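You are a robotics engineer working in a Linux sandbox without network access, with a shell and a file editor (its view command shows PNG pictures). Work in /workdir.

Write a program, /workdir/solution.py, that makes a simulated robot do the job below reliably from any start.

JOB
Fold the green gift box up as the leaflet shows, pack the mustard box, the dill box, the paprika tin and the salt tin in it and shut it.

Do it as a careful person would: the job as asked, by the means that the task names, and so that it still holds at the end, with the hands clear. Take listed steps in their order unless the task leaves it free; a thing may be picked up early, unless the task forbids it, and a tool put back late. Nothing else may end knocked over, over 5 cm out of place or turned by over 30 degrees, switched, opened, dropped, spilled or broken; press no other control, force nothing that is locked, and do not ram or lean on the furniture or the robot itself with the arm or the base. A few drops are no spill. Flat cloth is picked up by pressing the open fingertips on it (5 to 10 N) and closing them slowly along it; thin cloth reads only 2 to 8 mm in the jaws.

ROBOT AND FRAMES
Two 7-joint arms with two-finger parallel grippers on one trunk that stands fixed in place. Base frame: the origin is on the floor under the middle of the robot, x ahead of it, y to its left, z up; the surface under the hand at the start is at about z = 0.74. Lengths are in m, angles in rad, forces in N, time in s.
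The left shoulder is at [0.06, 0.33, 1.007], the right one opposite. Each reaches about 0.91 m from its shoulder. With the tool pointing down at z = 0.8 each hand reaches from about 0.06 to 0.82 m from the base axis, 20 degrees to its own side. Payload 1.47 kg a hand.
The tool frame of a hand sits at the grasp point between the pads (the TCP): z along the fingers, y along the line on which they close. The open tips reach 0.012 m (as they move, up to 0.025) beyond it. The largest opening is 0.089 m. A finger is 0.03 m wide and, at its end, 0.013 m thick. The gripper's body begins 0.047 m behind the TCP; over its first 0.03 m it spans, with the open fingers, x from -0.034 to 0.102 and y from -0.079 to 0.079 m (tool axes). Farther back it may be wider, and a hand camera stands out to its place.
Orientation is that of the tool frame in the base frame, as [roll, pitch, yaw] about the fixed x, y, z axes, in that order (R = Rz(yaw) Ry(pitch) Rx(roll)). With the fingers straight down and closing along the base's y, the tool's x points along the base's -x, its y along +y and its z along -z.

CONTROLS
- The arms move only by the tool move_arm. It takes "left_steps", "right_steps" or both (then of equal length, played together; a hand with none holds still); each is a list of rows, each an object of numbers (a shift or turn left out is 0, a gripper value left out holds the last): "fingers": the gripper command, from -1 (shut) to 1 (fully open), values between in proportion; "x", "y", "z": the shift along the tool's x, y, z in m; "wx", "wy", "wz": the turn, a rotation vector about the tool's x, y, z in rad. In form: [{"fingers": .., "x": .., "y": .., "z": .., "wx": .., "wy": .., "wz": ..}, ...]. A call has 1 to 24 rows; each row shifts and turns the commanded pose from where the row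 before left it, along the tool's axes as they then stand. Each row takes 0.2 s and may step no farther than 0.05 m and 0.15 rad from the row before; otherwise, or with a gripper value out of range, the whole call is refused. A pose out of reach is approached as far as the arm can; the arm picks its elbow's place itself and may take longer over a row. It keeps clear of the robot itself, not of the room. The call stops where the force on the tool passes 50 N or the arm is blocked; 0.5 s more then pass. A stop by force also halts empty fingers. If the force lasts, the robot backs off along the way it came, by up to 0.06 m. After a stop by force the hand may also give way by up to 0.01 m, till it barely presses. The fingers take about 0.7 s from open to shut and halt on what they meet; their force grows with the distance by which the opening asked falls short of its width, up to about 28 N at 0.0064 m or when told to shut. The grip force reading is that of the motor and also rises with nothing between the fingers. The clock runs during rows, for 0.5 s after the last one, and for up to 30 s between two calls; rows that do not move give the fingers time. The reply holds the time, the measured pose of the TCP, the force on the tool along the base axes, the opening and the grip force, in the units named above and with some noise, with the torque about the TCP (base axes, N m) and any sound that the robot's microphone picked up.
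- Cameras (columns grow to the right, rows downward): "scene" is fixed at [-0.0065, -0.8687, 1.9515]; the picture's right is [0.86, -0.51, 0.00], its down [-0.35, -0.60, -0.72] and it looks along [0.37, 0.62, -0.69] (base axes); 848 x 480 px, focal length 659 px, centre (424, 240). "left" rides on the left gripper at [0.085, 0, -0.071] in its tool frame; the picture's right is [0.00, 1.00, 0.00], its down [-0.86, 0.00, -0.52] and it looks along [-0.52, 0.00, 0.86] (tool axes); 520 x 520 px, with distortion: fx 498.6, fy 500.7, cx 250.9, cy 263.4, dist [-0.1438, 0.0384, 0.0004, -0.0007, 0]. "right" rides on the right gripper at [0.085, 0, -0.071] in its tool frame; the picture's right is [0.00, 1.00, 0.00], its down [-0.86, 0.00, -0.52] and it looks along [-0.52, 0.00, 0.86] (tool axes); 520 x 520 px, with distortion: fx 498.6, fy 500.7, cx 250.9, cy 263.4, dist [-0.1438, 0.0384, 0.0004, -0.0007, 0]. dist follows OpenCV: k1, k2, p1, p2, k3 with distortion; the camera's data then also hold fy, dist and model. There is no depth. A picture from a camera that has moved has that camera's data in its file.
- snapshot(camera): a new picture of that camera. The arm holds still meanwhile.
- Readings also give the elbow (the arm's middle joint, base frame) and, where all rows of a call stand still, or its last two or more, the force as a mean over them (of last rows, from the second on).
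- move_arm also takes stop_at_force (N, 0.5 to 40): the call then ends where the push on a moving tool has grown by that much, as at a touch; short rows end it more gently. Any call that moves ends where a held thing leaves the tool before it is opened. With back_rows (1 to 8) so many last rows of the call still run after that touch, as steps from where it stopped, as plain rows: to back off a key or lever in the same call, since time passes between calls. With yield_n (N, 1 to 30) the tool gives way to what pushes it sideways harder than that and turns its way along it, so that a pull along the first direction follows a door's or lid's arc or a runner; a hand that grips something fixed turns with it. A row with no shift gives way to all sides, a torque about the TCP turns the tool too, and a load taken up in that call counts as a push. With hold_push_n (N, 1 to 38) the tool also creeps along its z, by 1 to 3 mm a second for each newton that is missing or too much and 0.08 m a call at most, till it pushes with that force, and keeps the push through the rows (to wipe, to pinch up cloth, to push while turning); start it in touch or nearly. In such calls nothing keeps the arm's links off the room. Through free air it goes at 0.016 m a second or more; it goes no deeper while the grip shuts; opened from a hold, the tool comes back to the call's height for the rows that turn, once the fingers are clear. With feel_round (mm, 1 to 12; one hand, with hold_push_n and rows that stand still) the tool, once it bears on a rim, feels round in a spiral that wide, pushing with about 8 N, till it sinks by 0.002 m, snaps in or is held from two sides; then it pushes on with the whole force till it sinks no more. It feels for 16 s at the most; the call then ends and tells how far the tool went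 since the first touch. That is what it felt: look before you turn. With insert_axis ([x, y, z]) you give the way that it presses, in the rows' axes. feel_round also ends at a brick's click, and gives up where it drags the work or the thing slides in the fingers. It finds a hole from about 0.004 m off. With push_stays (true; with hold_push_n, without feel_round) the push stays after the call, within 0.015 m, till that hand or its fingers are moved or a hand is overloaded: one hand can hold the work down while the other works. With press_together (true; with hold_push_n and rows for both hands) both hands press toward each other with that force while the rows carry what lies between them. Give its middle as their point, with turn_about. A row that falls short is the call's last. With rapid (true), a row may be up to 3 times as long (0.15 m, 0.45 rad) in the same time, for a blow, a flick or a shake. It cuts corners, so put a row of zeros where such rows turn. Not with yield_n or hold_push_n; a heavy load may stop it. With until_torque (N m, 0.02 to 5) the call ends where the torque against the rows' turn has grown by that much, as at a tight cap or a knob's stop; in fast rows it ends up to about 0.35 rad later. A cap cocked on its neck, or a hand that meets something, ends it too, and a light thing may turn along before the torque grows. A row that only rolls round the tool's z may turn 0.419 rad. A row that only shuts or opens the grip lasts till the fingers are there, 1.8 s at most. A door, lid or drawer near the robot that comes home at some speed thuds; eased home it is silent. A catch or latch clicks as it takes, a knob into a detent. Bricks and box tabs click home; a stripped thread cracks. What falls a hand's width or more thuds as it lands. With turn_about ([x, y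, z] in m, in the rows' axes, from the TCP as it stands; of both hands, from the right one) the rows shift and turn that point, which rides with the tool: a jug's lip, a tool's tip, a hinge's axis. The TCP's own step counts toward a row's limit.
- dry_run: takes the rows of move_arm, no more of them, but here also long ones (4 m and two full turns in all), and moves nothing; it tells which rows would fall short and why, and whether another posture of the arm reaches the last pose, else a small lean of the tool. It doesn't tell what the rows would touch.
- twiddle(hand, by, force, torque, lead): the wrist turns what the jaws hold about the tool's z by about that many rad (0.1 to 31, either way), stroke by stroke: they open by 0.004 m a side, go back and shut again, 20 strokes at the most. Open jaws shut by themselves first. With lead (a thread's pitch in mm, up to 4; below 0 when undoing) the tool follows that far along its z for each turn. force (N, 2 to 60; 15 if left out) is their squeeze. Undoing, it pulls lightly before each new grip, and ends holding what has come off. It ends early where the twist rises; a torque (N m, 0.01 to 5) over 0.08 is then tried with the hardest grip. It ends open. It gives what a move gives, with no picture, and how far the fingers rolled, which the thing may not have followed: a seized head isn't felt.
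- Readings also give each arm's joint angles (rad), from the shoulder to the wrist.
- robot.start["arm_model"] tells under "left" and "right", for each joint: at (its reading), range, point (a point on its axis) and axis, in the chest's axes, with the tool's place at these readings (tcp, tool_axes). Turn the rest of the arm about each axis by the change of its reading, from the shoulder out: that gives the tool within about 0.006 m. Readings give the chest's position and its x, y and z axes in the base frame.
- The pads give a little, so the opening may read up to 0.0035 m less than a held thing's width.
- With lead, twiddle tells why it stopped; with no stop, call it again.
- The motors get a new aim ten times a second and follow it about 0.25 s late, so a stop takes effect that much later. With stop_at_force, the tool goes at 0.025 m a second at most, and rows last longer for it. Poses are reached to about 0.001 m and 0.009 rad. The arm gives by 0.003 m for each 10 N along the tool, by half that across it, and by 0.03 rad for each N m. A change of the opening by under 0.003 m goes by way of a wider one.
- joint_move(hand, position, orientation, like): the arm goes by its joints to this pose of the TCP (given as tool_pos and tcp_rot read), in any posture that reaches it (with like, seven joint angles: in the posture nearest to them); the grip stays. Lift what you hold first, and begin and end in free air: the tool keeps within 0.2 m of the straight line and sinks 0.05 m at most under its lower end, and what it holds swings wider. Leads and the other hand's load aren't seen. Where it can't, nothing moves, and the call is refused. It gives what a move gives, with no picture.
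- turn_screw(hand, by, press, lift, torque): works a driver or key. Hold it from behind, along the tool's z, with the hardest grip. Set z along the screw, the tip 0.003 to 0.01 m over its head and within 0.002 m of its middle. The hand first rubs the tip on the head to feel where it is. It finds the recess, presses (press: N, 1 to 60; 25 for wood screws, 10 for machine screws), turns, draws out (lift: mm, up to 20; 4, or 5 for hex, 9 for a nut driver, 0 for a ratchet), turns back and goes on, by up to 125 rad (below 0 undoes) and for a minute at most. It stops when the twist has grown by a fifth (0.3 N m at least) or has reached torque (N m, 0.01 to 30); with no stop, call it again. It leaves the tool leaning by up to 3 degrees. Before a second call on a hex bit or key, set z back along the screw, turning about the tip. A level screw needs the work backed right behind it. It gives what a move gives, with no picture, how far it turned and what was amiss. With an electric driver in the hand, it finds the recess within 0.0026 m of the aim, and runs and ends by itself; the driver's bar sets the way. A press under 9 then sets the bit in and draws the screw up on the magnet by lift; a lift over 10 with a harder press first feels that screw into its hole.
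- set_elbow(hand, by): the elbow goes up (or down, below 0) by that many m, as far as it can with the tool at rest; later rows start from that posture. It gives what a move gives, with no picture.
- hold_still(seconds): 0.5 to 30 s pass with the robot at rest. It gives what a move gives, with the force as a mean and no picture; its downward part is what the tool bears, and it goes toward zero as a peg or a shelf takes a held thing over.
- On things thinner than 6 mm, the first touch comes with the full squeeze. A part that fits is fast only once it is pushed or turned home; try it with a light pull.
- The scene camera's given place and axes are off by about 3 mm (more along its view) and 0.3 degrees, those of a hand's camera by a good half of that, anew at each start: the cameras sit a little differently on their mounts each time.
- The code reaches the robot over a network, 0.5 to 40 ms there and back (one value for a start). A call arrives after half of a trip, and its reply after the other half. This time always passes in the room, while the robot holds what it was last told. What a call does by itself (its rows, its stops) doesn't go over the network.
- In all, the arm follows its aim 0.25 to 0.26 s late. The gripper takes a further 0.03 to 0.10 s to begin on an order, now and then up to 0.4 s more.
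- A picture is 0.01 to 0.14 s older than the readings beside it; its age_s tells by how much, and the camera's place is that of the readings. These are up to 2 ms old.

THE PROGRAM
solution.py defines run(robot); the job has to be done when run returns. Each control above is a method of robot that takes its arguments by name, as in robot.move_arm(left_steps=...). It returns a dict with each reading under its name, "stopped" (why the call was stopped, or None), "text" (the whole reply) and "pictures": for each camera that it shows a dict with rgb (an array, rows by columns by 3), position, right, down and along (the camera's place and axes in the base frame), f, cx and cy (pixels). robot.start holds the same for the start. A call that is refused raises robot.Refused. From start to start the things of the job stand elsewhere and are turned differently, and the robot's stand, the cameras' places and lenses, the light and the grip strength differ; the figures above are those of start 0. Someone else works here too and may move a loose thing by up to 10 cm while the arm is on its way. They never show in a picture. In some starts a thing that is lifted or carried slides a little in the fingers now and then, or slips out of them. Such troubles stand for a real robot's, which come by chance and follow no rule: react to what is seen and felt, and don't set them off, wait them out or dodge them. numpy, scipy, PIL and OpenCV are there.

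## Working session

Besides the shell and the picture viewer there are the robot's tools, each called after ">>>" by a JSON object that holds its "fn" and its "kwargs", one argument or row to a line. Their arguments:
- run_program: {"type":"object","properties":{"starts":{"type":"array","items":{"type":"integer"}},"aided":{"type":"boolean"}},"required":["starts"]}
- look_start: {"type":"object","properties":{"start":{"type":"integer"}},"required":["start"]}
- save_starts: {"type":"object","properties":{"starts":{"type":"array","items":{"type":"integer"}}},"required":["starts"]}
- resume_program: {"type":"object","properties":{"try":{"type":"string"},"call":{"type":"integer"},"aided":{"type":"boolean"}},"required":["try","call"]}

Start 0 reads:
t: 0.0
left_tool_pos: [0.4124, 0.21, 1.0821]
left_tcp_rot: [3.141, 0.0, -3.14]
left_ft_force: [0.1, 0.1, -0.8]
left_wrist_torque: [0.0, -0.01, 0.01]
left_opening: 0.0888
left_gripper_force: 0.1
left_joint angles: [0.651, -0.374, -0.26, 2.066, -0.094, 1.436, -2.721]
left_elbow: [0.0195, 0.3777, 1.2989]
right_tool_pos: [0.4391, -0.6807, 0.9959]
right_tcp_rot: [-3.142, 0.0, -3.142]
right_ft_force: [0.2, 1.1, 0.0]
right_wrist_torque: [-0.01, -0.01, 0.03]
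right_opening: 0.0886
right_gripper_force: 0.0
right_joint angles: [-0.686, 0.138, -0.066, 1.791, 0.01, 1.213, 2.388]
right_elbow: [0.1297, -0.391, 1.2898]
chest position: [0.0001, 0.0002, 1.0071]
chest axes: [[1.0, 0.0004, 0.0], [-0.0004, 1.0, 0.0], [0.0, 0.0, 1.0]]
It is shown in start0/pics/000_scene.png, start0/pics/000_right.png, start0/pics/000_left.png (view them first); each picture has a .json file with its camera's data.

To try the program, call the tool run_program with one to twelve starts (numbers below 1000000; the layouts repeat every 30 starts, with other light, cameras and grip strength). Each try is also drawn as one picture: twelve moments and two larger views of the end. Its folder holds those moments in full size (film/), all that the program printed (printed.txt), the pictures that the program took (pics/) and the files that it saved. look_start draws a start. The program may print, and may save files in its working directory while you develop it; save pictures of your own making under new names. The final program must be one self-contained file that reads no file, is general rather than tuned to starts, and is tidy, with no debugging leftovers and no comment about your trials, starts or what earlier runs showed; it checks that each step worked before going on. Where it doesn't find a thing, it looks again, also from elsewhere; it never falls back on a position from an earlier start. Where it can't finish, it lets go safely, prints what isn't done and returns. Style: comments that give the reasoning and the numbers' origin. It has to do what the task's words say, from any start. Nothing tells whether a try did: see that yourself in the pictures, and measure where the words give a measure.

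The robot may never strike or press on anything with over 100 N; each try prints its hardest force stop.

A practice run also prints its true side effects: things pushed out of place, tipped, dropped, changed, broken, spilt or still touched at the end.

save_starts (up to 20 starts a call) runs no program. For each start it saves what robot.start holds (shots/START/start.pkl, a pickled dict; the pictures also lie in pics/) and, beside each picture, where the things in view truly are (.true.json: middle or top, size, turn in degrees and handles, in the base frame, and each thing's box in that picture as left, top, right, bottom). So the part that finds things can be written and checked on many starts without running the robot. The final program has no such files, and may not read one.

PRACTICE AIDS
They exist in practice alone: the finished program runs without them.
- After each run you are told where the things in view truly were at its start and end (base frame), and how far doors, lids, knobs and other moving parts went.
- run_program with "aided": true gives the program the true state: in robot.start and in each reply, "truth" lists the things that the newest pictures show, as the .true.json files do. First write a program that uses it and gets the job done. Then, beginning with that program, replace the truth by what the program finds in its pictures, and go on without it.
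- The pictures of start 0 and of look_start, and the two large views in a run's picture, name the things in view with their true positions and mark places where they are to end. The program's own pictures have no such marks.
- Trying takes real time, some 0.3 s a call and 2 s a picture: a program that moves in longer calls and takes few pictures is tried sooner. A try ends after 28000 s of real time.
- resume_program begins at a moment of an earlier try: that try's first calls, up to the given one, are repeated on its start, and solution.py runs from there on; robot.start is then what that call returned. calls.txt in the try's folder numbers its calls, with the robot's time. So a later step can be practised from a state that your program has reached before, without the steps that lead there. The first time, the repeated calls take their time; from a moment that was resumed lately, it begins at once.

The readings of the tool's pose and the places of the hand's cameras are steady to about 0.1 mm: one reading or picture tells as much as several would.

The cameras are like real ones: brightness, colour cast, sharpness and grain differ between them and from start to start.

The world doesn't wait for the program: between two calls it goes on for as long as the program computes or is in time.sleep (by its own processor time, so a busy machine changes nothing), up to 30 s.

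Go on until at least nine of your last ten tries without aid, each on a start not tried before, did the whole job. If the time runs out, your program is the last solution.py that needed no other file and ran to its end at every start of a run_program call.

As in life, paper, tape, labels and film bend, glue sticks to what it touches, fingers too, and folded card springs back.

```bash
cd /workdir; ls -laR . | head -50; cat start0/pics/*.json; nproc; free -g; python3 -c "import numpy, scipy, cv2, PIL; print(numpy.__version__, scipy.__version__, cv2.__version__, PIL.__version__)"; python3 --version
```

```text
.:
total 16
drwxr-xr-x  4 agent agent 4096 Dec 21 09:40 .
drwxr-xr-x 22 root  root  4096 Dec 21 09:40 ..
drwxr-xr-x  2 agent agent 4096 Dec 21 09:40 pics
drwxr-xr-x  3 agent agent 4096 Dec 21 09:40 start0

./pics:
total 8
drwxr-xr-x 2 agent agent 4096 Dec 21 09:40 .
drwxr-xr-x 4 agent agent 4096 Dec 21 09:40 ..

./start0:
total 12
drwxr-xr-x 3 agent agent 4096 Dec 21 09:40 .
drwxr-xr-x 4 agent agent 4096 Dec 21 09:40 ..
drwxr-xr-x 2 agent agent 4096 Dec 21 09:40 pics

./start0/pics:
total 1120
drwxr-xr-x 2 agent agent   4096 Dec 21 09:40 .
drwxr-xr-x 3 agent agent   4096 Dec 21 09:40 ..
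-rw-r--r-- 1 agent agent    275 Jan  1  1970 000_left.json
-rw-r--r-- 1 agent agent 301307 Jan  1  1970 000_left.png
-rw-r--r-- 1 agent agent    276 Jan  1  1970 000_right.json
-rw-r--r-- 1 agent agent 265335 Jan  1  1970 000_right.png
-rw-r--r-- 1 agent agent    199 Jan  1  1970 000_scene.json
-rw-r--r-- 1 agent agent 556762 Jan  1  1970 000_scene.png
{"position": [0.328, 0.2097, 1.1524], "right": [-0.0002, 1.0, -0.0004], "down": [0.8557, 0.0003, 0.5174], "along": [0.5174, -0.0003, -0.8557], "f": 498.6, "cx": 250.9, "cy": 263.4, "fy": 500.7, "dist": [-0.1438, 0.0384, 0.0004, -0.0007, 0], "model": "radial", "age_s": 0.045}{"position": [0.3541, -0.6816, 1.066], "right": [-0.0001, 1.0, -0.0009], "down": [0.8558, 0.0005, 0.5173], "along": [0.5173, -0.0007, -0.8558], "f": 498.6, "cx": 250.9, "cy": 263.4, "fy": 500.7, "dist": [-0.1438, 0.0384, 0.0004, -0.0007, 0], "model": "radial", "age_s": 0.027}{"position": [-0.0065, -0.8687, 1.9515], "right": [0.8602, -0.5099, 0.0], "down": [-0.3541, -0.5974, -0.7196], "along": [0.3669, 0.619, -0.6944], "f": 659.4, "cx": 424.0, "cy": 240.0, "age_s": 0.055}2
               total        used        free      shared  buff/cache   available
Mem:               3           0           3           0           0           3
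Swap:              0           0           0
2.3.5 1.16.1 4.12.0 12.3.0
Python 3.13.15
```

View /workdir/start0/pics/000_scene.png

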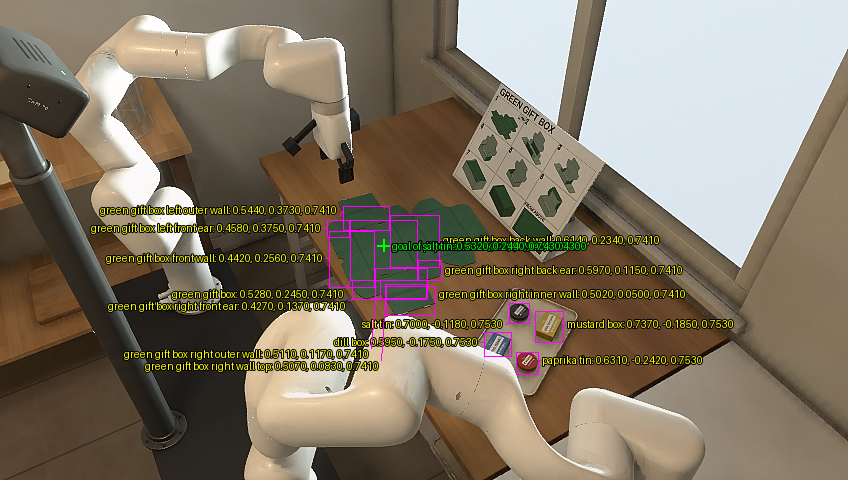

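View /workdir/start0/pics/000_right.png

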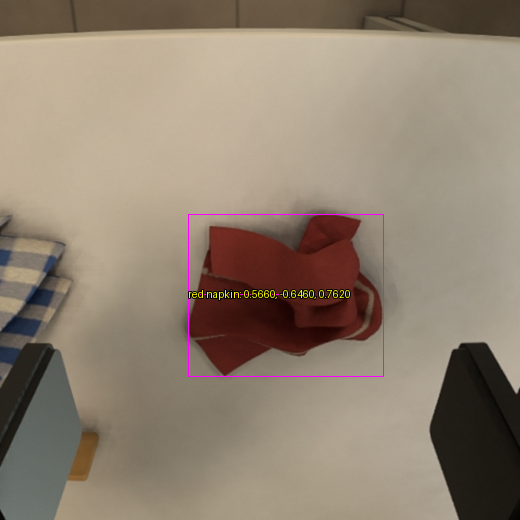

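View /workdir/start0/pics/000_left.png

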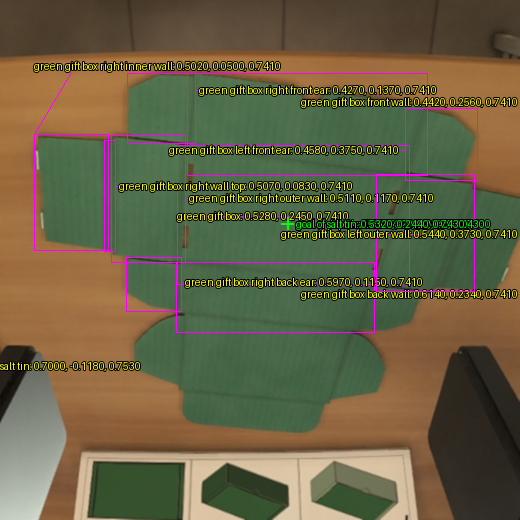

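>>> {"fn": "save_starts", "kwargs": {
  "starts": [0,1,2,3,4,5,6,7,8,9,10,11,12,13,14,15,16,17,18,19]
}}

```text
shots/0: start.pkl, pics/000_scene.true.json, pics/000_right.true.json, pics/000_left.true.json
shots/1: start.pkl, pics/000_scene.true.json, pics/000_right.true.json, pics/000_left.true.json
shots/2: start.pkl, pics/000_scene.true.json, pics/000_right.true.json, pics/000_left.true.json
shots/3: start.pkl, pics/000_scene.true.json, pics/000_right.true.json, pics/000_left.true.json
shots/4: start.pkl, pics/000_scene.true.json, pics/000_right.true.json, pics/000_left.true.json
shots/5: start.pkl, pics/000_scene.true.json, pics/000_right.true.json, pics/000_left.true.json
shots/6: start.pkl, pics/000_scene.true.json, pics/000_right.true.json, pics/000_left.true.json
shots/7: start.pkl, pics/000_scene.true.json, pics/000_right.true.json, pics/000_left.true.json
shots/8: start.pkl, pics/000_scene.true.json, pics/000_right.true.json, pics/000_left.true.json
shots/9: start.pkl, pics/000_scene.true.json, pics/000_right.true.json, pics/000_left.true.json
shots/10: start.pkl, pics/000_scene.true.json, pics/000_right.true.json, pics/000_left.true.json
shots/11: start.pkl, pics/000_scene.true.json, pics/000_right.true.json, pics/000_left.true.json
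shots/12: start.pkl, pics/000_scene.true.json, pics/000_right.true.json, pics/000_left.true.json
shots/13: start.pkl, pics/000_scene.true.json, pics/000_right.true.json, pics/000_left.true.json
shots/14: start.pkl, pics/000_scene.true.json, pics/000_right.true.json, pics/000_left.true.json
shots/15: start.pkl, pics/000_scene.true.json, pics/000_right.true.json, pics/000_left.true.json
shots/16: start.pkl, pics/000_scene.true.json, pics/000_right.true.json, pics/000_left.true.json
shots/17: start.pkl, pics/000_scene.true.json, pics/000_right.true.json, pics/000_left.true.json
shots/18: start.pkl, pics/000_scene.true.json, pics/000_right.true.json, pics/000_left.true.json
shots/19: start.pkl, pics/000_scene.true.json, pics/000_right.true.json, pics/000_left.true.json
```

>>> {"fn": "look_start", "kwargs": {
  "start": 1
}}

```text
t: 0.0
left_tool_pos: [0.4386, 0.1481, 1.0465]
left_tcp_rot: [3.142, 0.0, -3.141]
left_ft_force: [-0.3, 0.2, -0.3]
left_wrist_torque: [0.0, 0.01, 0.03]
left_opening: 0.0886
left_gripper_force: 0.2
left_joint angles: [0.703, -0.206, -0.23, 2.025, -0.049, 1.318, -2.651]
left_elbow: [0.0619, 0.3456, 1.3003]
right_tool_pos: [0.4441, -0.2381, 1.0595]
right_tcp_rot: [-3.142, 0.0, -3.141]
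right_ft_force: [0.2, 0.8, 0.2]
right_wrist_torque: [0.04, -0.01, 0.0]
right_opening: 0.089
right_gripper_force: 0.1
right_joint angles: [1.644, -0.74, -1.002, 2.026, -0.604, 1.573, -2.356]
right_elbow: [0.1182, -0.5044, 1.241]
chest position: [-0.0001, -0.0001, 1.007]
chest axes: [[1.0, 0.0004, 0.0], [-0.0004, 1.0, 0.0], [0.0, 0.0, 1.0]]
pictures: runs/002_start1/pics/000_scene.png, runs/002_start1/pics/000_right.png, runs/002_start1/pics/000_left.png
```

```bash
cd /workdir; ls -R shots/0 runs; for f in shots/0/pics/*.true.json; do echo $f; python3 -m json.tool --compact $f; done; python3 -c "
import pickle
d=pickle.load(open('shots/0/start.pkl','rb'))
for k,v in d.items():
    if k=='pictures':
        for c,p in v.items(): print(c,{a:(b if a!='rgb' else b.shape) for a,b in p.items()})
    else: print(k,repr(v))
"
```

```text
runs:
002_start1

runs/002_start1:
pics

runs/002_start1/pics:
000_left.json
000_left.png
000_right.json
000_right.png
000_scene.json
000_scene.png

shots/0:
pics
start.pkl

shots/0/pics:
000_left.json
000_left.png
000_left.true.json
000_right.json
000_right.png
000_right.true.json
000_scene.json
000_scene.png
000_scene.true.json
shots/0/pics/000_left.true.json
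{"time_s":0.0,"things":[{"name":"green gift box","centre":[0.528,0.245,0.741],"size":[0.196,0.113,0.003],"yaw":-97.0,"tilt":0,"foot_top_z":[0.74,0.743],"box":[177,145,409,284]},{"name":"mustard box","centre":[0.737,-0.185,0.753],"size":[0.066,0.042,0.018],"yaw":-148.0,"tilt":0,"foot_top_z":[0.744,0.762]},{"name":"green gift box inside","top":[0.532,0.244,0.743],"size":[0.152,0.086],"yaw":-97.0},{"name":"dill box","centre":[0.595,-0.175,0.753],"size":[0.066,0.042,0.018],"yaw":-148.0,"tilt":0,"foot_top_z":[0.744,0.762]},{"name":"paprika tin","centre":[0.631,-0.242,0.753],"size":[0.046,0.046,0.018],"yaw":-157.0,"tilt":0,"foot_top_z":[0.744,0.762]},{"name":"salt tin","centre":[0.7,-0.118,0.753],"size":[0.046,0.046,0.018],"yaw":-157.0,"tilt":0,"foot_top_z":[0.744,0.762],"box":[-31,347,-17,383]},{"name":"red napkin","centre":[0.566,-0.646,0.762],"corners":[[0.514,-0.601,0.741],[0.518,-0.713,0.741],[0.664,-0.706,0.746],[0.617,-0.586,0.753]],"top_z":0.804},{"name":"green gift box front wall","centre":[0.442,0.256,0.741],"moves":"turns","axis":[0.13,0.99,0.0],"pivot":[0.472,0.252,0.741],"now":0.0,"shut_open":[90.0,0.0],"box":[187,73,427,175]},{"name":"green gift box right front ear","centre":[0.427,0.137,0.741],"handles":[[0.429,0.117,0.741]],"moves":"turns","axis":[-0.99,0.13,0.0],"pivot":[0.428,0.162,0.741],"now":-0.0,"shut_open":[90.0,0.0],"box":[127,73,195,143]},{"name":"green gift box right outer wall","centre":[0.511,0.117,0.741],"moves":"turns","axis":[-0.99,0.13,0.0],"pivot":[0.515,0.147,0.741],"now":-0.0,"shut_open":[90.0,0.0],"box":[111,135,185,262]},{"name":"green gift box right wall top","centre":[0.507,0.083,0.741],"moves":"turns","axis":[-0.99,0.13,0.0],"pivot":[0.507,0.087,0.741],"now":0.0,"shut_open":[90.0,0.0],"box":[104,140,115,251]},{"name":"green gift box left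 front ear","centre":[0.458,0.375,0.741],"handles":[[0.464,0.394,0.741]],"moves":"turns","axis":[0.99,-0.13,0.0],"pivot":[0.453,0.35,0.741],"now":-0.0,"shut_open":[90.0,0.0],"box":[405,108,477,180]},{"name":"green gift box right inner wall","centre":[0.502,0.05,0.741],"handles":[[0.5,0.028,0.741]],"moves":"turns","axis":[-0.99,0.13,0.0],"pivot":[0.506,0.08,0.741],"now":0.0,"shut_open":[90.0,0.0],"box":[34,134,108,250]},{"name":"green gift box back wall","centre":[0.614,0.234,0.741],"moves":"turns","axis":[-0.13,-0.99,0.0],"pivot":[0.584,0.238,0.741],"now":-0.0,"shut_open":[90.0,0.0],"box":[176,262,374,332]},{"name":"green gift box right back ear","centre":[0.597,0.115,0.741],"handles":[[0.591,0.096,0.741]],"moves":"turns","axis":[-0.99,0.13,0.0],"pivot":[0.602,0.14,0.741],"now":0.0,"shut_open":[90.0,0.0],"box":[126,257,181,311]},{"name":"green gift box left outer wall","centre":[0.544,0.373,0.741],"moves":"turns","axis":[0.99,-0.13,0.0],"pivot":[0.54,0.342,0.741],"now":-0.0,"shut_open":[90.0,0.0],"box":[376,174,474,291]}]}
shots/0/pics/000_right.true.json
{"time_s":0.0,"things":[{"name":"green gift box","centre":[0.528,0.245,0.741],"size":[0.196,0.113,0.003],"yaw":-97.0,"tilt":0,"foot_top_z":[0.74,0.743]},{"name":"mustard box","centre":[0.737,-0.185,0.753],"size":[0.066,0.042,0.018],"yaw":-148.0,"tilt":0,"foot_top_z":[0.744,0.762]},{"name":"green gift box inside","top":[0.532,0.244,0.743],"size":[0.152,0.086],"yaw":-97.0},{"name":"dill box","centre":[0.595,-0.175,0.753],"size":[0.066,0.042,0.018],"yaw":-148.0,"tilt":0,"foot_top_z":[0.744,0.762]},{"name":"paprika tin","centre":[0.631,-0.242,0.753],"size":[0.046,0.046,0.018],"yaw":-157.0,"tilt":0,"foot_top_z":[0.744,0.762]},{"name":"salt tin","centre":[0.7,-0.118,0.753],"size":[0.046,0.046,0.018],"yaw":-157.0,"tilt":0,"foot_top_z":[0.744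,0.762]},{"name":"red napkin","centre":[0.566,-0.646,0.762],"corners":[[0.514,-0.601,0.741],[0.518,-0.713,0.741],[0.664,-0.706,0.746],[0.617,-0.586,0.753]],"top_z":0.804,"box":[188,214,383,376]},{"name":"green gift box front wall","centre":[0.442,0.256,0.741],"moves":"turns","axis":[0.13,0.99,0.0],"pivot":[0.472,0.252,0.741],"now":0.0,"shut_open":[90.0,0.0]},{"name":"green gift box right front ear","centre":[0.427,0.137,0.741],"handles":[[0.429,0.117,0.741]],"moves":"turns","axis":[-0.99,0.13,0.0],"pivot":[0.428,0.162,0.741],"now":-0.0,"shut_open":[90.0,0.0]},{"name":"green gift box right outer wall","centre":[0.511,0.117,0.741],"moves":"turns","axis":[-0.99,0.13,0.0],"pivot":[0.515,0.147,0.741],"now":-0.0,"shut_open":[90.0,0.0]},{"name":"green gift box right wall top","centre":[0.507,0.083,0.741],"moves":"turns","axis":[-0.99,0.13,0.0],"pivot":[0.507,0.087,0.741],"now":0.0,"shut_open":[90.0,0.0]},{"name":"green gift box left front ear","centre":[0.458,0.375,0.741],"handles":[[0.464,0.394,0.741]],"moves":"turns","axis":[0.99,-0.13,0.0],"pivot":[0.453,0.35,0.741],"now":-0.0,"shut_open":[90.0,0.0]},{"name":"green gift box right inner wall","centre":[0.502,0.05,0.741],"handles":[[0.5,0.028,0.741]],"moves":"turns","axis":[-0.99,0.13,0.0],"pivot":[0.506,0.08,0.741],"now":0.0,"shut_open":[90.0,0.0]},{"name":"green gift box back wall","centre":[0.614,0.234,0.741],"moves":"turns","axis":[-0.13,-0.99,0.0],"pivot":[0.584,0.238,0.741],"now":-0.0,"shut_open":[90.0,0.0]},{"name":"green gift box right back ear","centre":[0.597,0.115,0.741],"handles":[[0.591,0.096,0.741]],"moves":"turns","axis":[-0.99,0.13,0.0],"pivot":[0.602,0.14,0.741],"now":0.0,"shut_open":[90.0,0.0]},{"name":"green gift box left outer wall","centre":[0.544,0.373,0.741],"moves":"turns","axis":[0.99,-0.13,0.0],"pivot":[0.54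,0.342,0.741],"now":-0.0,"shut_open":[90.0,0.0]}]}
shots/0/pics/000_scene.true.json
{"time_s":0.0,"things":[{"name":"green gift box","centre":[0.528,0.245,0.741],"size":[0.196,0.113,0.003],"yaw":-97.0,"tilt":0,"foot_top_z":[0.74,0.743],"box":[350,220,417,280]},{"name":"mustard box","centre":[0.737,-0.185,0.753],"size":[0.066,0.042,0.018],"yaw":-148.0,"tilt":0,"foot_top_z":[0.744,0.762],"box":[535,311,563,342]},{"name":"green gift box inside","top":[0.532,0.244,0.743],"size":[0.152,0.086],"yaw":-97.0},{"name":"dill box","centre":[0.595,-0.175,0.753],"size":[0.066,0.042,0.018],"yaw":-148.0,"tilt":0,"foot_top_z":[0.744,0.762],"box":[484,332,511,356]},{"name":"paprika tin","centre":[0.631,-0.242,0.753],"size":[0.046,0.046,0.018],"yaw":-157.0,"tilt":0,"foot_top_z":[0.744,0.762],"box":[516,352,538,374]},{"name":"salt tin","centre":[0.7,-0.118,0.753],"size":[0.046,0.046,0.018],"yaw":-157.0,"tilt":0,"foot_top_z":[0.744,0.762],"box":[509,303,529,323]},{"name":"red napkin","centre":[0.566,-0.646,0.762],"corners":[[0.514,-0.601,0.741],[0.518,-0.713,0.741],[0.664,-0.706,0.746],[0.617,-0.586,0.753]],"top_z":0.804},{"name":"green gift box front wall","centre":[0.442,0.256,0.741],"moves":"turns","axis":[0.13,0.99,0.0],"pivot":[0.472,0.252,0.741],"now":0.0,"shut_open":[90.0,0.0],"box":[329,231,374,287]},{"name":"green gift box right front ear","centre":[0.427,0.137,0.741],"handles":[[0.429,0.117,0.741]],"moves":"turns","axis":[-0.99,0.13,0.0],"pivot":[0.428,0.162,0.741],"now":-0.0,"shut_open":[90.0,0.0],"box":[352,280,380,299]},{"name":"green gift box right outer wall","centre":[0.511,0.117,0.741],"moves":"turns","axis":[-0.99,0.13,0.0],"pivot":[0.515,0.147,0.741],"now":-0.0,"shut_open":[90.0,0.0],"box":[375,268,427,298]},{"name":"green gift box right wall top","centre":[0.507,0.083,0.741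],"moves":"turns","axis":[-0.99,0.13,0.0],"pivot":[0.507,0.087,0.741],"now":0.0,"shut_open":[90.0,0.0],"box":[385,284,426,299]},{"name":"green gift box left front ear","centre":[0.458,0.375,0.741],"handles":[[0.464,0.394,0.741]],"moves":"turns","axis":[0.99,-0.13,0.0],"pivot":[0.453,0.35,0.741],"now":-0.0,"shut_open":[90.0,0.0],"box":[327,220,349,237]},{"name":"green gift box right inner wall","centre":[0.502,0.05,0.741],"handles":[[0.5,0.028,0.741]],"moves":"turns","axis":[-0.99,0.13,0.0],"pivot":[0.506,0.08,0.741],"now":0.0,"shut_open":[90.0,0.0],"box":[386,286,435,315]},{"name":"green gift box back wall","centre":[0.614,0.234,0.741],"moves":"turns","axis":[-0.13,-0.99,0.0],"pivot":[0.584,0.238,0.741],"now":-0.0,"shut_open":[90.0,0.0],"box":[390,215,439,267]},{"name":"green gift box right back ear","centre":[0.597,0.115,0.741],"handles":[[0.591,0.096,0.741]],"moves":"turns","axis":[-0.99,0.13,0.0],"pivot":[0.602,0.14,0.741],"now":0.0,"shut_open":[90.0,0.0],"box":[418,260,441,280]},{"name":"green gift box left outer wall","centre":[0.544,0.373,0.741],"moves":"turns","axis":[0.99,-0.13,0.0],"pivot":[0.54,0.342,0.741],"now":-0.0,"shut_open":[90.0,0.0],"box":[343,206,389,230]}]}
stopped None
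text 't: 0.0\nleft_tool_pos: [0.4124, 0.21, 1.0821]\nleft_tcp_rot: [3.141, 0.0, -3.14]\nleft_ft_force: [0.1, 0.1, -0.8]\nleft_wrist_torque: [0.0, -0.01, 0.01]\nleft_opening: 0.0888\nleft_gripper_force: 0.1\nleft_joint angles: [0.651, -0.374, -0.26, 2.066, -0.094, 1.436, -2.721]\nleft_elbow: [0.0195, 0.3777, 1.2989]\nright_tool_pos: [0.4391, -0.6807, 0.9959]\nright_tcp_rot: [-3.142, 0.0, -3.142]\nright_ft_force: [0.2, 1.1, 0.0]\nright_wrist_torque: [-0.01, -0.01, 0.03]\nright_opening: 0.0886\nright_gripper_force: 0.0\nright_joint angles: [-0.686, 0.138, -0.066, 1.791, 0.01, 1.213, 2.388]\nright_elbow: [0.1297, -0.391, 1.2898]\nchest position: [0.0001, 0.0002, 1.0071]\nchest axes: [[1.0, 0.0004, 0.0], [-0.0004, 1.0, 0.0], [0.0, 0.0, 1.0]]'
t 0.0
left_tool_pos [0.4124, 0.21, 1.0821]
left_tcp_rot [3.141, 0.0, -3.14]
left_ft_force [0.1, 0.1, -0.8]
left_wrist_torque [0.0, -0.01, 0.01]
left_opening 0.0888
left_gripper_force 0.1
left_joint angles [0.651, -0.374, -0.26, 2.066, -0.094, 1.436, -2.721]
left_elbow [0.0195, 0.3777, 1.2989]
right_tool_pos [0.4391, -0.6807, 0.9959]
right_tcp_rot [-3.142, 0.0, -3.142]
right_ft_force [0.2, 1.1, 0.0]
right_wrist_torque [-0.01, -0.01, 0.03]
right_opening 0.0886
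right_gripper_force 0.0
right_joint angles [-0.686, 0.138, -0.066, 1.791, 0.01, 1.213, 2.388]
right_elbow [0.1297, -0.391, 1.2898]
chest position [0.0001, 0.0002, 1.0071]
chest axes [[1.0, 0.0004, 0.0], [-0.0004, 1.0, 0.0], [0.0, 0.0, 1.0]]
scene {'position': array([-0.0065, -0.8687,  1.9515]), 'right': array([ 0.8602, -0.5099,  0.    ]), 'down': array([-0.3541, -0.5974, -0.7196]), 'along': array([ 0.3669,  0.619 , -0.6944]), 'f': 659.4, 'cx': 424.0, 'cy': 240.0, 'age_s': 0.055, 'rgb': (480, 848, 3)}
right {'position': array([ 0.3541, -0.6816,  1.066 ]), 'right': array([-1.e-04,  1.e+00, -9.e-04]), 'down': array([8.558e-01, 5.000e-04, 5.173e-01]), 'along': array([ 5.173e-01, -7.000e-04, -8.558e-01]), 'f': 498.6, 'cx': 250.9, 'cy': 263.4, 'fy': 500.7, 'dist': array([-0.1438,  0.0384,  0.0004, -0.0007,  0.    ]), 'model': 'radial', 'age_s': 0.027, 'rgb': (520, 520, 3)}
left {'position': array([0.328 , 0.2097, 1.1524]), 'right': array([-2.e-04,  1.e+00, -4.e-04]), 'down': array([8.557e-01, 3.000e-04, 5.174e-01]), 'along': array([ 5.174e-01, -3.000e-04, -8.557e-01]), 'f': 498.6, 'cx': 250.9, 'cy': 263.4, 'fy': 500.7, 'dist': array([-0.1438,  0.0384,  0.0004, -0.0007,  0.    ]), 'model': 'radial', 'age_s': 0.045, 'rgb': (520, 520, 3)}
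arm_model {'left': {'at': [0.65101, -0.3728, -0.26058, 2.06734, -0.09495, 1.43641, -2.72062], 'range': [[-3.05433, 3.05433], [-2.02458, 2.05949], [-3.05433, 3.05433], [-0.05236, 3.15905], [-3.05433, 3.05433], [-1.65806, 3.10669], [-3.05433, 3.05433]], 'point': [[0.06, 0.33, 0.0], [0.06, 0.33, 0.0], [-0.0249, 0.3947, 0.2729], [0.0209, 0.3768, 0.2913], [0.3432, 0.2408, 0.3219], [0.3432, 0.2408, 0.3219], [0.4125, 0.2098, 0.2249]], 'axis': [[0.0, 0.0, -1.0], [0.606, 0.7954, 0.0], [0.2898, -0.2208, -0.9313], [0.3947, 0.914, -0.0939], [-0.9047, 0.4044, 0.1341], [0.4081, 0.9129, 0.0001], [0.0, -0.0001, 1.0]], 'slides': [False, False, False, False, False, False, False], 'tcp': [0.4125, 0.2098, 0.0751], 'tool_axes': [[-1.0, -0.0005, 0.0], [-0.0005, 1.0, 0.0001], [0.0, 0.0001, -1.0]]}, 'right': {'at': [-0.68574, 0.13806, -0.06562, 1.79088, 0.0096, 1.21283, 2.38744], 'range': [[-3.05433, 3.05433], [-2.02458, 2.05949], [-3.05433, 3.05433], [-0.05236, 3.15905], [-3.05433, 3.05433], [-1.65806, 3.10669], [-3.05433, 3.05433]], 'point': [[0.06, -0.33, 0.0], [0.06, -0.33, 0.0], [0.0912, -0.3555, 0.2902], [0.1292, -0.3911, 0.283], [0.3833, -0.6288, 0.2356], [0.3833, -0.6288, 0.2356], [0.4387, -0.6808, 0.1386]], 'axis': [[0.0, 0.0, 1.0], [0.6333, 0.7739, 0.0], [0.1065, -0.0871, 0.9905], [0.6822, 0.7311, -0.009], [0.6827, -0.6413, -0.3502], [0.6847, 0.7288, 0.0], [0.0001, -0.0001, -1.0]], 'slides': [False, False, False, False, False, False, False], 'tcp': [0.4387, -0.6808, -0.0112], 'tool_axes': [[-1.0, 0.0, -0.0001], [0.0, 1.0, -0.0001], [0.0001, -0.0001, -1.0]]}}
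```

View /workdir/runs/002_start1/pics/000_scene.png

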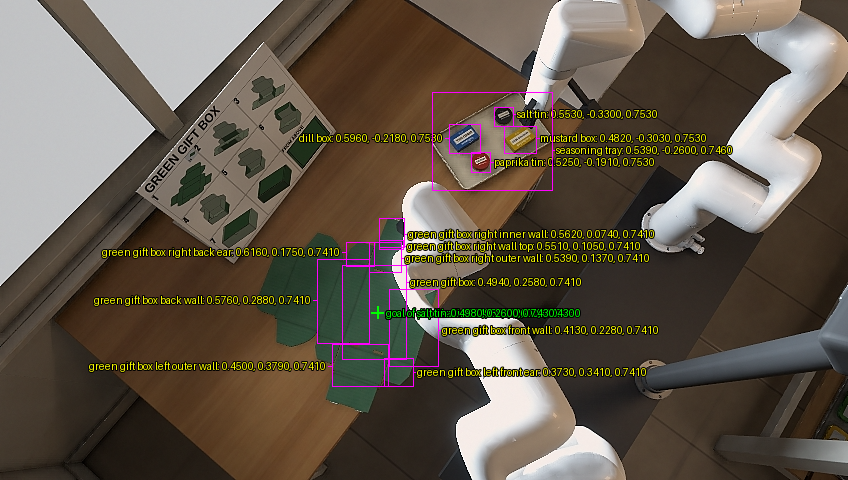

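>>> {"fn": "save_starts", "kwargs": {
  "starts": [20,21,22,23,24,25,26,27,28,29]
}}

```text
shots/20: start.pkl, pics/000_scene.true.json, pics/000_right.true.json, pics/000_left.true.json
shots/21: start.pkl, pics/000_scene.true.json, pics/000_right.true.json, pics/000_left.true.json
shots/22: start.pkl, pics/000_scene.true.json, pics/000_right.true.json, pics/000_left.true.json
shots/23: start.pkl, pics/000_scene.true.json, pics/000_right.true.json, pics/000_left.true.json
shots/24: start.pkl, pics/000_scene.true.json, pics/000_right.true.json, pics/000_left.true.json
shots/25: start.pkl, pics/000_scene.true.json, pics/000_right.true.json, pics/000_left.true.json
shots/26: start.pkl, pics/000_scene.true.json, pics/000_right.true.json, pics/000_left.true.json
shots/27: start.pkl, pics/000_scene.true.json, pics/000_right.true.json, pics/000_left.true.json
shots/28: start.pkl, pics/000_scene.true.json, pics/000_right.true.json, pics/000_left.true.json
shots/29: start.pkl, pics/000_scene.true.json, pics/000_right.true.json, pics/000_left.true.json
```

```bash
cd /workdir; mkdir -p dev; cat > dev/sheet.py <<'E'
import pickle,json,numpy as np,cv2,sys
for g in range(0,30,6):
    ims=[]
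    for s in range(g,g+6):
        try: d=pickle.load(open(f'shots/{s}/start.pkl','rb'))
        except: continue
        im=d['pictures']['scene']['rgb'].copy()
        cv2.putText(im,str(s),(10,30),0,1,(255,0,0),2)
        ims.append(im)
    if len(ims)<6: continue
    sh=np.vstack([np.hstack(ims[i:i+2]) for i in (0,2,4)])
    cv2.imwrite(f'dev/sheet{g}.png',sh[:,:,::-1])
for s in range(30):
    try: d=pickle.load(open(f'shots/{s}/start.pkl','rb'))
    except: continue
    t=json.load(open(f'shots/{s}/pics/000_scene.true.json'))['things']
    T={x['name']:x for x in t}
    b=T.get('green gift box')
    print(s,b and (b['centre'],b['size'],b['yaw']), 'L',d['left_tool_pos'],'R',d['right_tool_pos'],'chest',d['chest position'], 'cam',d['pictures']['scene']['position'])
    for x in t:
        if not x['name'].startswith('green gift'): print('     ',x['name'],x.get('centre'),x.get('size'),x.get('yaw'))
E
python3 dev/sheet.py
```

```text
0 ([0.528, 0.245, 0.741], [0.196, 0.113, 0.003], -97.0) L [0.4124, 0.21, 1.0821] R [0.4391, -0.6807, 0.9959] chest [0.0001, 0.0002, 1.0071] cam [-0.0065 -0.8687  1.9515]
      mustard box [0.737, -0.185, 0.753] [0.066, 0.042, 0.018] -148.0
      dill box [0.595, -0.175, 0.753] [0.066, 0.042, 0.018] -148.0
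      paprika tin [0.631, -0.242, 0.753] [0.046, 0.046, 0.018] -157.0
      salt tin [0.7, -0.118, 0.753] [0.046, 0.046, 0.018] -157.0
      red napkin [0.566, -0.646, 0.762] None None
1 ([0.494, 0.258, 0.741], [0.196, 0.113, 0.003], -70.0) L [0.4386, 0.1481, 1.0465] R [0.4441, -0.2381, 1.0595] chest [-0.0001, -0.0001, 1.007] cam [0.2651 0.3873 2.1397]
      mustard box [0.482, -0.303, 0.753] [0.066, 0.042, 0.018] 72.0
      dill box [0.596, -0.218, 0.753] [0.066, 0.042, 0.018] 72.0
      paprika tin [0.525, -0.191, 0.753] [0.046, 0.046, 0.018] 63.0
      salt tin [0.553, -0.33, 0.753] [0.046, 0.046, 0.018] 63.0
      seasoning tray [0.539, -0.26, 0.746] [0.27, 0.17, 0.012] 69.0
2 ([0.598, 0.139, 0.741], [0.196, 0.113, 0.003], -125.0) L [0.4504, 0.1064, 1.0412] R [0.3981, -0.2359, 1.0816] chest [-0.0001, -0.0, 1.007] cam [0.4842 0.3344 1.7243]
      mustard box [0.549, -0.161, 0.753] [0.066, 0.042, 0.018] 5.0
      dill box [0.672, -0.232, 0.753] [0.066, 0.042, 0.018] 5.0
      paprika tin [0.669, -0.156, 0.753] [0.046, 0.046, 0.018] -4.0
      salt tin [0.552, -0.237, 0.753] [0.046, 0.046, 0.018] -4.0
      seasoning tray [0.611, -0.196, 0.746] [0.27, 0.17, 0.012] 2.0
3 ([0.586, 0.224, 0.741], [0.196, 0.113, 0.003], -137.0) L [0.4535, 0.092, 1.0505] R [0.3702, -0.2777, 1.0761] chest [-0.0, -0.0001, 1.007] cam [0.328  0.1803 1.7747]
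      mustard box [0.718, -0.321, 0.753] [0.066, 0.042, 0.018] -140.0
      dill box [0.577, -0.332, 0.753] [0.066, 0.042, 0.018] -140.0
      paprika tin [0.622, -0.393, 0.753] [0.046, 0.046, 0.018] -149.0
      salt tin [0.673, -0.26, 0.753] [0.046, 0.046, 0.018] -149.0
      seasoning tray [0.648, -0.327, 0.746] [0.27, 0.17, 0.012] -143.0
4 ([0.563, -0.05, 0.741], [0.196, 0.113, 0.003], 47.0) L [0.5017, 0.0213, 1.0465] R [0.4923, -0.4478, 1.0575] chest [0.0, 0.0, 1.0069] cam [ 0.2486 -0.0854  1.8001]
      mustard box [0.688, -0.418, 0.753] [0.066, 0.042, 0.018] -125.0
      dill box [0.554, -0.465, 0.753] [0.066, 0.042, 0.018] -125.0
      paprika tin [0.613, -0.512, 0.753] [0.046, 0.046, 0.018] -134.0
      salt tin [0.628, -0.371, 0.753] [0.046, 0.046, 0.018] -134.0
      seasoning tray [0.621, -0.441, 0.746] [0.27, 0.17, 0.012] -128.0
5 ([0.56, 0.092, 0.741], [0.196, 0.113, 0.003], -77.0) L [0.3818, 0.0868, 1.0759] R [0.4144, -0.3523, 1.0826] chest [0.0002, 0.0001, 1.0069] cam [ 0.4856 -0.0308  1.8287]
      mustard box [0.64, -0.435, 0.753] [0.066, 0.042, 0.018] 131.0
      dill box [0.626, -0.294, 0.753] [0.066, 0.042, 0.018] 131.0
      paprika tin [0.566, -0.341, 0.753] [0.046, 0.046, 0.018] 122.0
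      salt tin [0.7, -0.389, 0.753] [0.046, 0.046, 0.018] 122.0
      seasoning tray [0.633, -0.365, 0.746] [0.27, 0.17, 0.012] 128.0
6 ([0.594, 0.296, 0.741], [0.196, 0.113, 0.003], -31.0) L [0.4253, 0.182, 1.002] R [0.3378, -0.6187, 1.0446] chest [0.0, -0.0, 1.007] cam [0.3566 0.1127 2.0024]
      mustard box [0.689, -0.214, 0.753] [0.066, 0.042, 0.018] -64.0
      dill box [0.665, -0.354, 0.753] [0.066, 0.042, 0.018] -64.0
      paprika tin [0.735, -0.325, 0.753] [0.046, 0.046, 0.018] -73.0
      salt tin [0.619, -0.243, 0.753] [0.046, 0.046, 0.018] -73.0
      red napkin [0.616, -0.646, 0.762] None None
7 ([0.575, 0.325, 0.741], [0.196, 0.113, 0.003], -86.0) L [0.4653, 0.2764, 1.0195] R [0.4444, -0.1285, 1.0444] chest [-0.0001, 0.0001, 1.007] cam [0.4584 0.3688 1.7604]
      mustard box [0.738, -0.123, 0.753] [0.066, 0.042, 0.018] 160.0
      dill box [0.656, -0.006, 0.753] [0.066, 0.042, 0.018] 160.0
      paprika tin [0.627, -0.077, 0.753] [0.046, 0.046, 0.018] 151.0
      salt tin [0.767, -0.053, 0.753] [0.046, 0.046, 0.018] 151.0
8 ([0.59, 0.11, 0.741], [0.196, 0.113, 0.003], -118.0) L [0.3822, 0.0852, 1.0769] R [0.4102, -0.2736, 1.0654] chest [-0.0001, 0.0, 1.0069] cam [0.4273 0.1307 1.7659]
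      mustard box [0.661, -0.234, 0.753] [0.066, 0.042, 0.018] -90.0
      dill box [0.579, -0.35, 0.753] [0.066, 0.042, 0.018] -90.0
      paprika tin [0.655, -0.354, 0.753] [0.046, 0.046, 0.018] -99.0
      salt tin [0.585, -0.23, 0.753] [0.046, 0.046, 0.018] -99.0
      seasoning tray [0.62, -0.292, 0.746] [0.27, 0.17, 0.012] -93.0
9 ([0.558, 0.167, 0.741], [0.196, 0.113, 0.003], -75.0) L [0.4251, 0.1826, 1.0208] R [0.4183, -0.1978, 1.032] chest [0.0001, -0.0001, 1.007] cam [0.3523 0.4798 2.0193]
      mustard box [0.634, -0.146, 0.753] [0.066, 0.042, 0.018] 25.0
      dill box [0.774, -0.172, 0.753] [0.066, 0.042, 0.018] 25.0
      paprika tin [0.746, -0.102, 0.753] [0.046, 0.046, 0.018] 16.0
      salt tin [0.663, -0.217, 0.753] [0.046, 0.046, 0.018] 16.0
10 ([0.6, 0.21, 0.741], [0.196, 0.113, 0.003], -94.0) L [0.4262, 0.1808, 1.0192] R [0.4429, -0.1344, 1.0239] chest [-0.0003, -0.0001, 1.0071] cam [0.4971 0.227  1.7686]
      mustard box [0.617, -0.122, 0.753] [0.066, 0.042, 0.018] 25.0
      dill box [0.757, -0.146, 0.753] [0.066, 0.042, 0.018] 25.0
      paprika tin [0.728, -0.076, 0.753] [0.046, 0.046, 0.018] 16.0
      salt tin [0.646, -0.192, 0.753] [0.046, 0.046, 0.018] 16.0
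      seasoning tray [0.687, -0.134, 0.746] [0.27, 0.17, 0.012] 22.0
11 ([0.504, 0.209, 0.741], [0.196, 0.113, 0.003], -135.0) L [0.4392, 0.1454, 1.0328] R [0.4574, -0.2516, 0.9786] chest [0.0001, -0.0001, 1.0071] cam [0.2862 0.366  2.0863]
      mustard box [0.683, -0.314, 0.753] [0.066, 0.042, 0.018] -172.0
      dill box [0.556, -0.25, 0.753] [0.066, 0.042, 0.018] -172.0
      paprika tin [0.563, -0.326, 0.753] [0.046, 0.046, 0.018] 179.0
      salt tin [0.676, -0.239, 0.753] [0.046, 0.046, 0.018] 179.0
      seasoning tray [0.619, -0.282, 0.746] [0.27, 0.17, 0.012] -175.0
12 ([0.547, 0.198, 0.741], [0.196, 0.113, 0.003], -80.0) L [0.4774, 0.2394, 0.9885] R [0.455, -0.1957, 0.9874] chest [0.0001, 0.0002, 1.0069] cam [ 0.3409 -0.0179  1.7305]
      mustard box [0.753, -0.125, 0.753] [0.066, 0.042, 0.018] -125.0
      dill box [0.62, -0.174, 0.753] [0.066, 0.042, 0.018] -125.0
      paprika tin [0.68, -0.22, 0.753] [0.046, 0.046, 0.018] -134.0
      salt tin [0.693, -0.079, 0.753] [0.046, 0.046, 0.018] -134.0
13 ([0.576, 0.347, 0.741], [0.196, 0.113, 0.003], -111.0) L [0.4196, 0.1953, 1.0503] R [0.4421, -0.1371, 1.0242] chest [-0.0, -0.0001, 1.0069] cam [0.1895 0.8345 1.3682]
      mustard box [0.523, -0.257, 0.753] [0.066, 0.042, 0.018] 98.0
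      dill box [0.59, -0.132, 0.753] [0.066, 0.042, 0.018] 98.0
      paprika tin [0.514, -0.138, 0.753] [0.046, 0.046, 0.018] 89.0
      salt tin [0.599, -0.251, 0.753] [0.046, 0.046, 0.018] 89.0
      seasoning tray [0.557, -0.195, 0.746] [0.27, 0.17, 0.012] 95.0
14 ([0.569, 0.252, 0.741], [0.196, 0.113, 0.003], -98.0) L [0.4392, 0.1458, 1.0319] R [0.419, -0.1963, 1.0824] chest [0.0001, 0.0001, 1.0072] cam [0.4963 0.2634 1.7748]
      mustard box [0.683, -0.102, 0.753] [0.066, 0.042, 0.018] -46.0
      dill box [0.703, -0.242, 0.753] [0.066, 0.042, 0.018] -46.0
      paprika tin [0.761, -0.193, 0.753] [0.046, 0.046, 0.018] -55.0
      salt tin [0.625, -0.152, 0.753] [0.046, 0.046, 0.018] -55.0
15 ([0.548, 0.232, 0.741], [0.196, 0.113, 0.003], -103.0) L [0.4375, 0.1508, 1.0331] R [0.5103, -0.1684, 0.9817] chest [-0.0, 0.0001, 1.0071] cam [ 0.4977 -0.147   1.7481]
      mustard box [0.609, -0.131, 0.753] [0.066, 0.042, 0.018] 27.0
      dill box [0.75, -0.152, 0.753] [0.066, 0.042, 0.018] 27.0
      paprika tin [0.719, -0.082, 0.753] [0.046, 0.046, 0.018] 18.0
      salt tin [0.64, -0.201, 0.753] [0.046, 0.046, 0.018] 18.0
      seasoning tray [0.68, -0.142, 0.746] [0.27, 0.17, 0.012] 24.0
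16 ([0.526, 0.138, 0.741], [0.196, 0.113, 0.003], 35.0) L [0.4332, 0.1627, 1.0413] R [0.4091, -0.2159, 1.0833] chest [-0.0, -0.0, 1.0071] cam [ 0.3384 -0.1657  1.7754]
      mustard box [0.627, -0.094, 0.753] [0.066, 0.042, 0.018] -41.0
      dill box [0.66, -0.232, 0.753] [0.066, 0.042, 0.018] -41.0
      paprika tin [0.713, -0.178, 0.753] [0.046, 0.046, 0.018] -50.0
      salt tin [0.574, -0.148, 0.753] [0.046, 0.046, 0.018] -50.0
17 ([0.551, 0.143, 0.741], [0.196, 0.113, 0.003], -107.0) L [0.4547, 0.0859, 0.9932] R [0.403, -0.2272, 1.0789] chest [0.0002, 0.0001, 1.0072] cam [0.4745 0.1943 1.7688]
      mustard box [0.567, -0.27, 0.753] [0.066, 0.042, 0.018] -16.0
      dill box [0.657, -0.38, 0.753] [0.066, 0.042, 0.018] -16.0
      paprika tin [0.681, -0.308, 0.753] [0.046, 0.046, 0.018] -25.0
      salt tin [0.543, -0.342, 0.753] [0.046, 0.046, 0.018] -25.0
18 ([0.587, 0.082, 0.741], [0.196, 0.113, 0.003], -92.0) L [0.4629, 0.0037, 1.0592] R [0.4892, -0.4224, 1.026] chest [-0.0, -0.0, 1.007] cam [0.5145 0.0936 1.8016]
      mustard box [0.62, -0.382, 0.753] [0.066, 0.042, 0.018] 16.0
      dill box [0.754, -0.429, 0.753] [0.066, 0.042, 0.018] 16.0
      paprika tin [0.737, -0.355, 0.753] [0.046, 0.046, 0.018] 7.0
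      salt tin [0.637, -0.456, 0.753] [0.046, 0.046, 0.018] 7.0
      seasoning tray [0.687, -0.405, 0.746] [0.27, 0.17, 0.012] 13.0
19 ([0.498, 0.256, 0.741], [0.196, 0.113, 0.003], -104.0) L [0.4617, 0.2033, 0.998] R [0.4744, -0.2311, 1.012] chest [-0.0, -0.0001, 1.0069] cam [0.2237 0.9991 1.7126]
      mustard box [0.616, -0.198, 0.753] [0.066, 0.042, 0.018] -45.0
      dill box [0.639, -0.338, 0.753] [0.066, 0.042, 0.018] -45.0
      paprika tin [0.696, -0.288, 0.753] [0.046, 0.046, 0.018] -54.0
      salt tin [0.559, -0.249, 0.753] [0.046, 0.046, 0.018] -54.0
      seasoning tray [0.628, -0.268, 0.746] [0.27, 0.17, 0.012] -48.0
20 ([0.603, 0.13, 0.741], [0.196, 0.113, 0.003], -89.0) L [0.4413, 0.1392, 1.032] R [0.4337, -0.3116, 1.0466] chest [0.0001, 0.0001, 1.0071] cam [ 0.4766 -0.0545  1.7665]
      mustard box [0.643, -0.224, 0.753] [0.066, 0.042, 0.018] -13.0
      dill box [0.738, -0.329, 0.753] [0.066, 0.042, 0.018] -13.0
      paprika tin [0.759, -0.256, 0.753] [0.046, 0.046, 0.018] -22.0
      salt tin [0.623, -0.297, 0.753] [0.046, 0.046, 0.018] -22.0
21 ([0.582, 0.114, 0.741], [0.196, 0.113, 0.003], -74.0) L [0.3905, 0.0307, 1.0836] R [0.2838, -0.6625, 1.0505] chest [0.0, 0.0, 1.007] cam [ 0.1155 -0.7004  1.6884]
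      mustard box [0.679, -0.301, 0.753] [0.066, 0.042, 0.018] -16.0
      dill box [0.768, -0.412, 0.753] [0.066, 0.042, 0.018] -16.0
      paprika tin [0.792, -0.34, 0.753] [0.046, 0.046, 0.018] -25.0
      salt tin [0.654, -0.373, 0.753] [0.046, 0.046, 0.018] -25.0
22 ([0.54, 0.17, 0.741], [0.196, 0.113, 0.003], -72.0) L [0.4351, 0.1579, 1.024] R [0.4332, -0.1633, 1.0705] chest [-0.0, 0.0001, 1.0071] cam [ 0.4991 -0.2569  1.743 ]
      mustard box [0.541, -0.169, 0.753] [0.066, 0.042, 0.018] 20.0
      dill box [0.677, -0.208, 0.753] [0.066, 0.042, 0.018] 20.0
      paprika tin [0.656, -0.135, 0.753] [0.046, 0.046, 0.018] 11.0
      salt tin [0.562, -0.242, 0.753] [0.046, 0.046, 0.018] 11.0
23 ([0.554, 0.26, 0.741], [0.196, 0.113, 0.003], -87.0) L [0.4438, 0.1312, 1.0148] R [0.3445, -0.612, 1.0573] chest [0.0001, 0.0001, 1.0069] cam [0.3664 0.2958 1.904 ]
      mustard box [0.66, -0.277, 0.753] [0.066, 0.042, 0.018] 76.0
      dill box [0.768, -0.184, 0.753] [0.066, 0.042, 0.018] 76.0
      paprika tin [0.695, -0.162, 0.753] [0.046, 0.046, 0.018] 67.0
      salt tin [0.733, -0.299, 0.753] [0.046, 0.046, 0.018] 67.0
24 ([0.534, 0.258, 0.741], [0.196, 0.113, 0.003], -84.0) L [0.5616, 0.195, 0.973] R [0.4184, -0.1979, 1.0703] chest [-0.0001, 0.0, 1.007] cam [ 0.0958 -0.5778  1.9202]
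      mustard box [0.62, -0.336, 0.753] [0.066, 0.042, 0.018] 115.0
      dill box [0.646, -0.196, 0.753] [0.066, 0.042, 0.018] 115.0
      paprika tin [0.575, -0.224, 0.753] [0.046, 0.046, 0.018] 106.0
      salt tin [0.69, -0.308, 0.753] [0.046, 0.046, 0.018] 106.0
25 ([0.598, 0.339, 0.741], [0.196, 0.113, 0.003], -68.0) L [0.3748, 0.2717, 1.0734] R [0.4419, -0.1367, 1.0105] chest [-0.0001, -0.0001, 1.007] cam [0.4886 0.4009 1.7754]
      mustard box [0.612, -0.032, 0.753] [0.066, 0.042, 0.018] -9.0
      dill box [0.713, -0.132, 0.753] [0.066, 0.042, 0.018] -9.0
      paprika tin [0.729, -0.057, 0.753] [0.046, 0.046, 0.018] -18.0
      salt tin [0.596, -0.107, 0.753] [0.046, 0.046, 0.018] -18.0
      seasoning tray [0.662, -0.082, 0.746] [0.27, 0.17, 0.012] -12.0
26 ([0.538, 0.115, 0.741], [0.196, 0.113, 0.003], 46.0) L [0.4469, 0.1199, 1.058] R [0.3848, -0.2571, 1.0603] chest [-0.0001, -0.0, 1.007] cam [ 0.3322 -0.1052  1.8215]
      mustard box [0.574, -0.329, 0.753] [0.066, 0.042, 0.018] 144.0
      dill box [0.529, -0.194, 0.753] [0.066, 0.042, 0.018] 144.0
      paprika tin [0.481, -0.253, 0.753] [0.046, 0.046, 0.018] 135.0
      salt tin [0.622, -0.27, 0.753] [0.046, 0.046, 0.018] 135.0
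      seasoning tray [0.551, -0.261, 0.746] [0.27, 0.17, 0.012] 141.0
27 ([0.559, 0.319, 0.741], [0.196, 0.113, 0.003], -82.0) L [0.3755, 0.2704, 1.0835] R [0.4431, -0.1342, 1.0289] chest [0.0, 0.0, 1.007] cam [0.4805 0.349  1.7787]
      mustard box [0.583, -0.121, 0.753] [0.066, 0.042, 0.018] 50.0
      dill box [0.721, -0.086, 0.753] [0.066, 0.042, 0.018] 50.0
      paprika tin [0.665, -0.034, 0.753] [0.046, 0.046, 0.018] 41.0
      salt tin [0.638, -0.173, 0.753] [0.046, 0.046, 0.018] 41.0
      seasoning tray [0.652, -0.104, 0.746] [0.27, 0.17, 0.012] 47.0
28 ([0.493, 0.157, 0.741], [0.196, 0.113, 0.003], -104.0) L [0.3886, 0.0508, 1.0507] R [0.3923, -0.2459, 1.0827] chest [0.0001, 0.0002, 1.0071] cam [ 0.44   -0.0067  1.811 ]
      mustard box [0.676, -0.317, 0.753] [0.066, 0.042, 0.018] -136.0
      dill box [0.535, -0.338, 0.753] [0.066, 0.042, 0.018] -136.0
      paprika tin [0.585, -0.396, 0.753] [0.046, 0.046, 0.018] -145.0
      salt tin [0.626, -0.259, 0.753] [0.046, 0.046, 0.018] -145.0
29 ([0.598, 0.102, 0.741], [0.196, 0.113, 0.003], -66.0) L [0.6306, 0.2032, 0.9809] R [0.402, -0.2291, 1.0429] chest [0.0002, -0.0, 1.0069] cam [ 0.3342 -0.0389  1.7518]
      mustard box [0.767, -0.253, 0.753] [0.066, 0.042, 0.018] -123.0
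      dill box [0.635, -0.306, 0.753] [0.066, 0.042, 0.018] -123.0
      paprika tin [0.697, -0.35, 0.753] [0.046, 0.046, 0.018] -132.0
      salt tin [0.706, -0.209, 0.753] [0.046, 0.046, 0.018] -132.0
```

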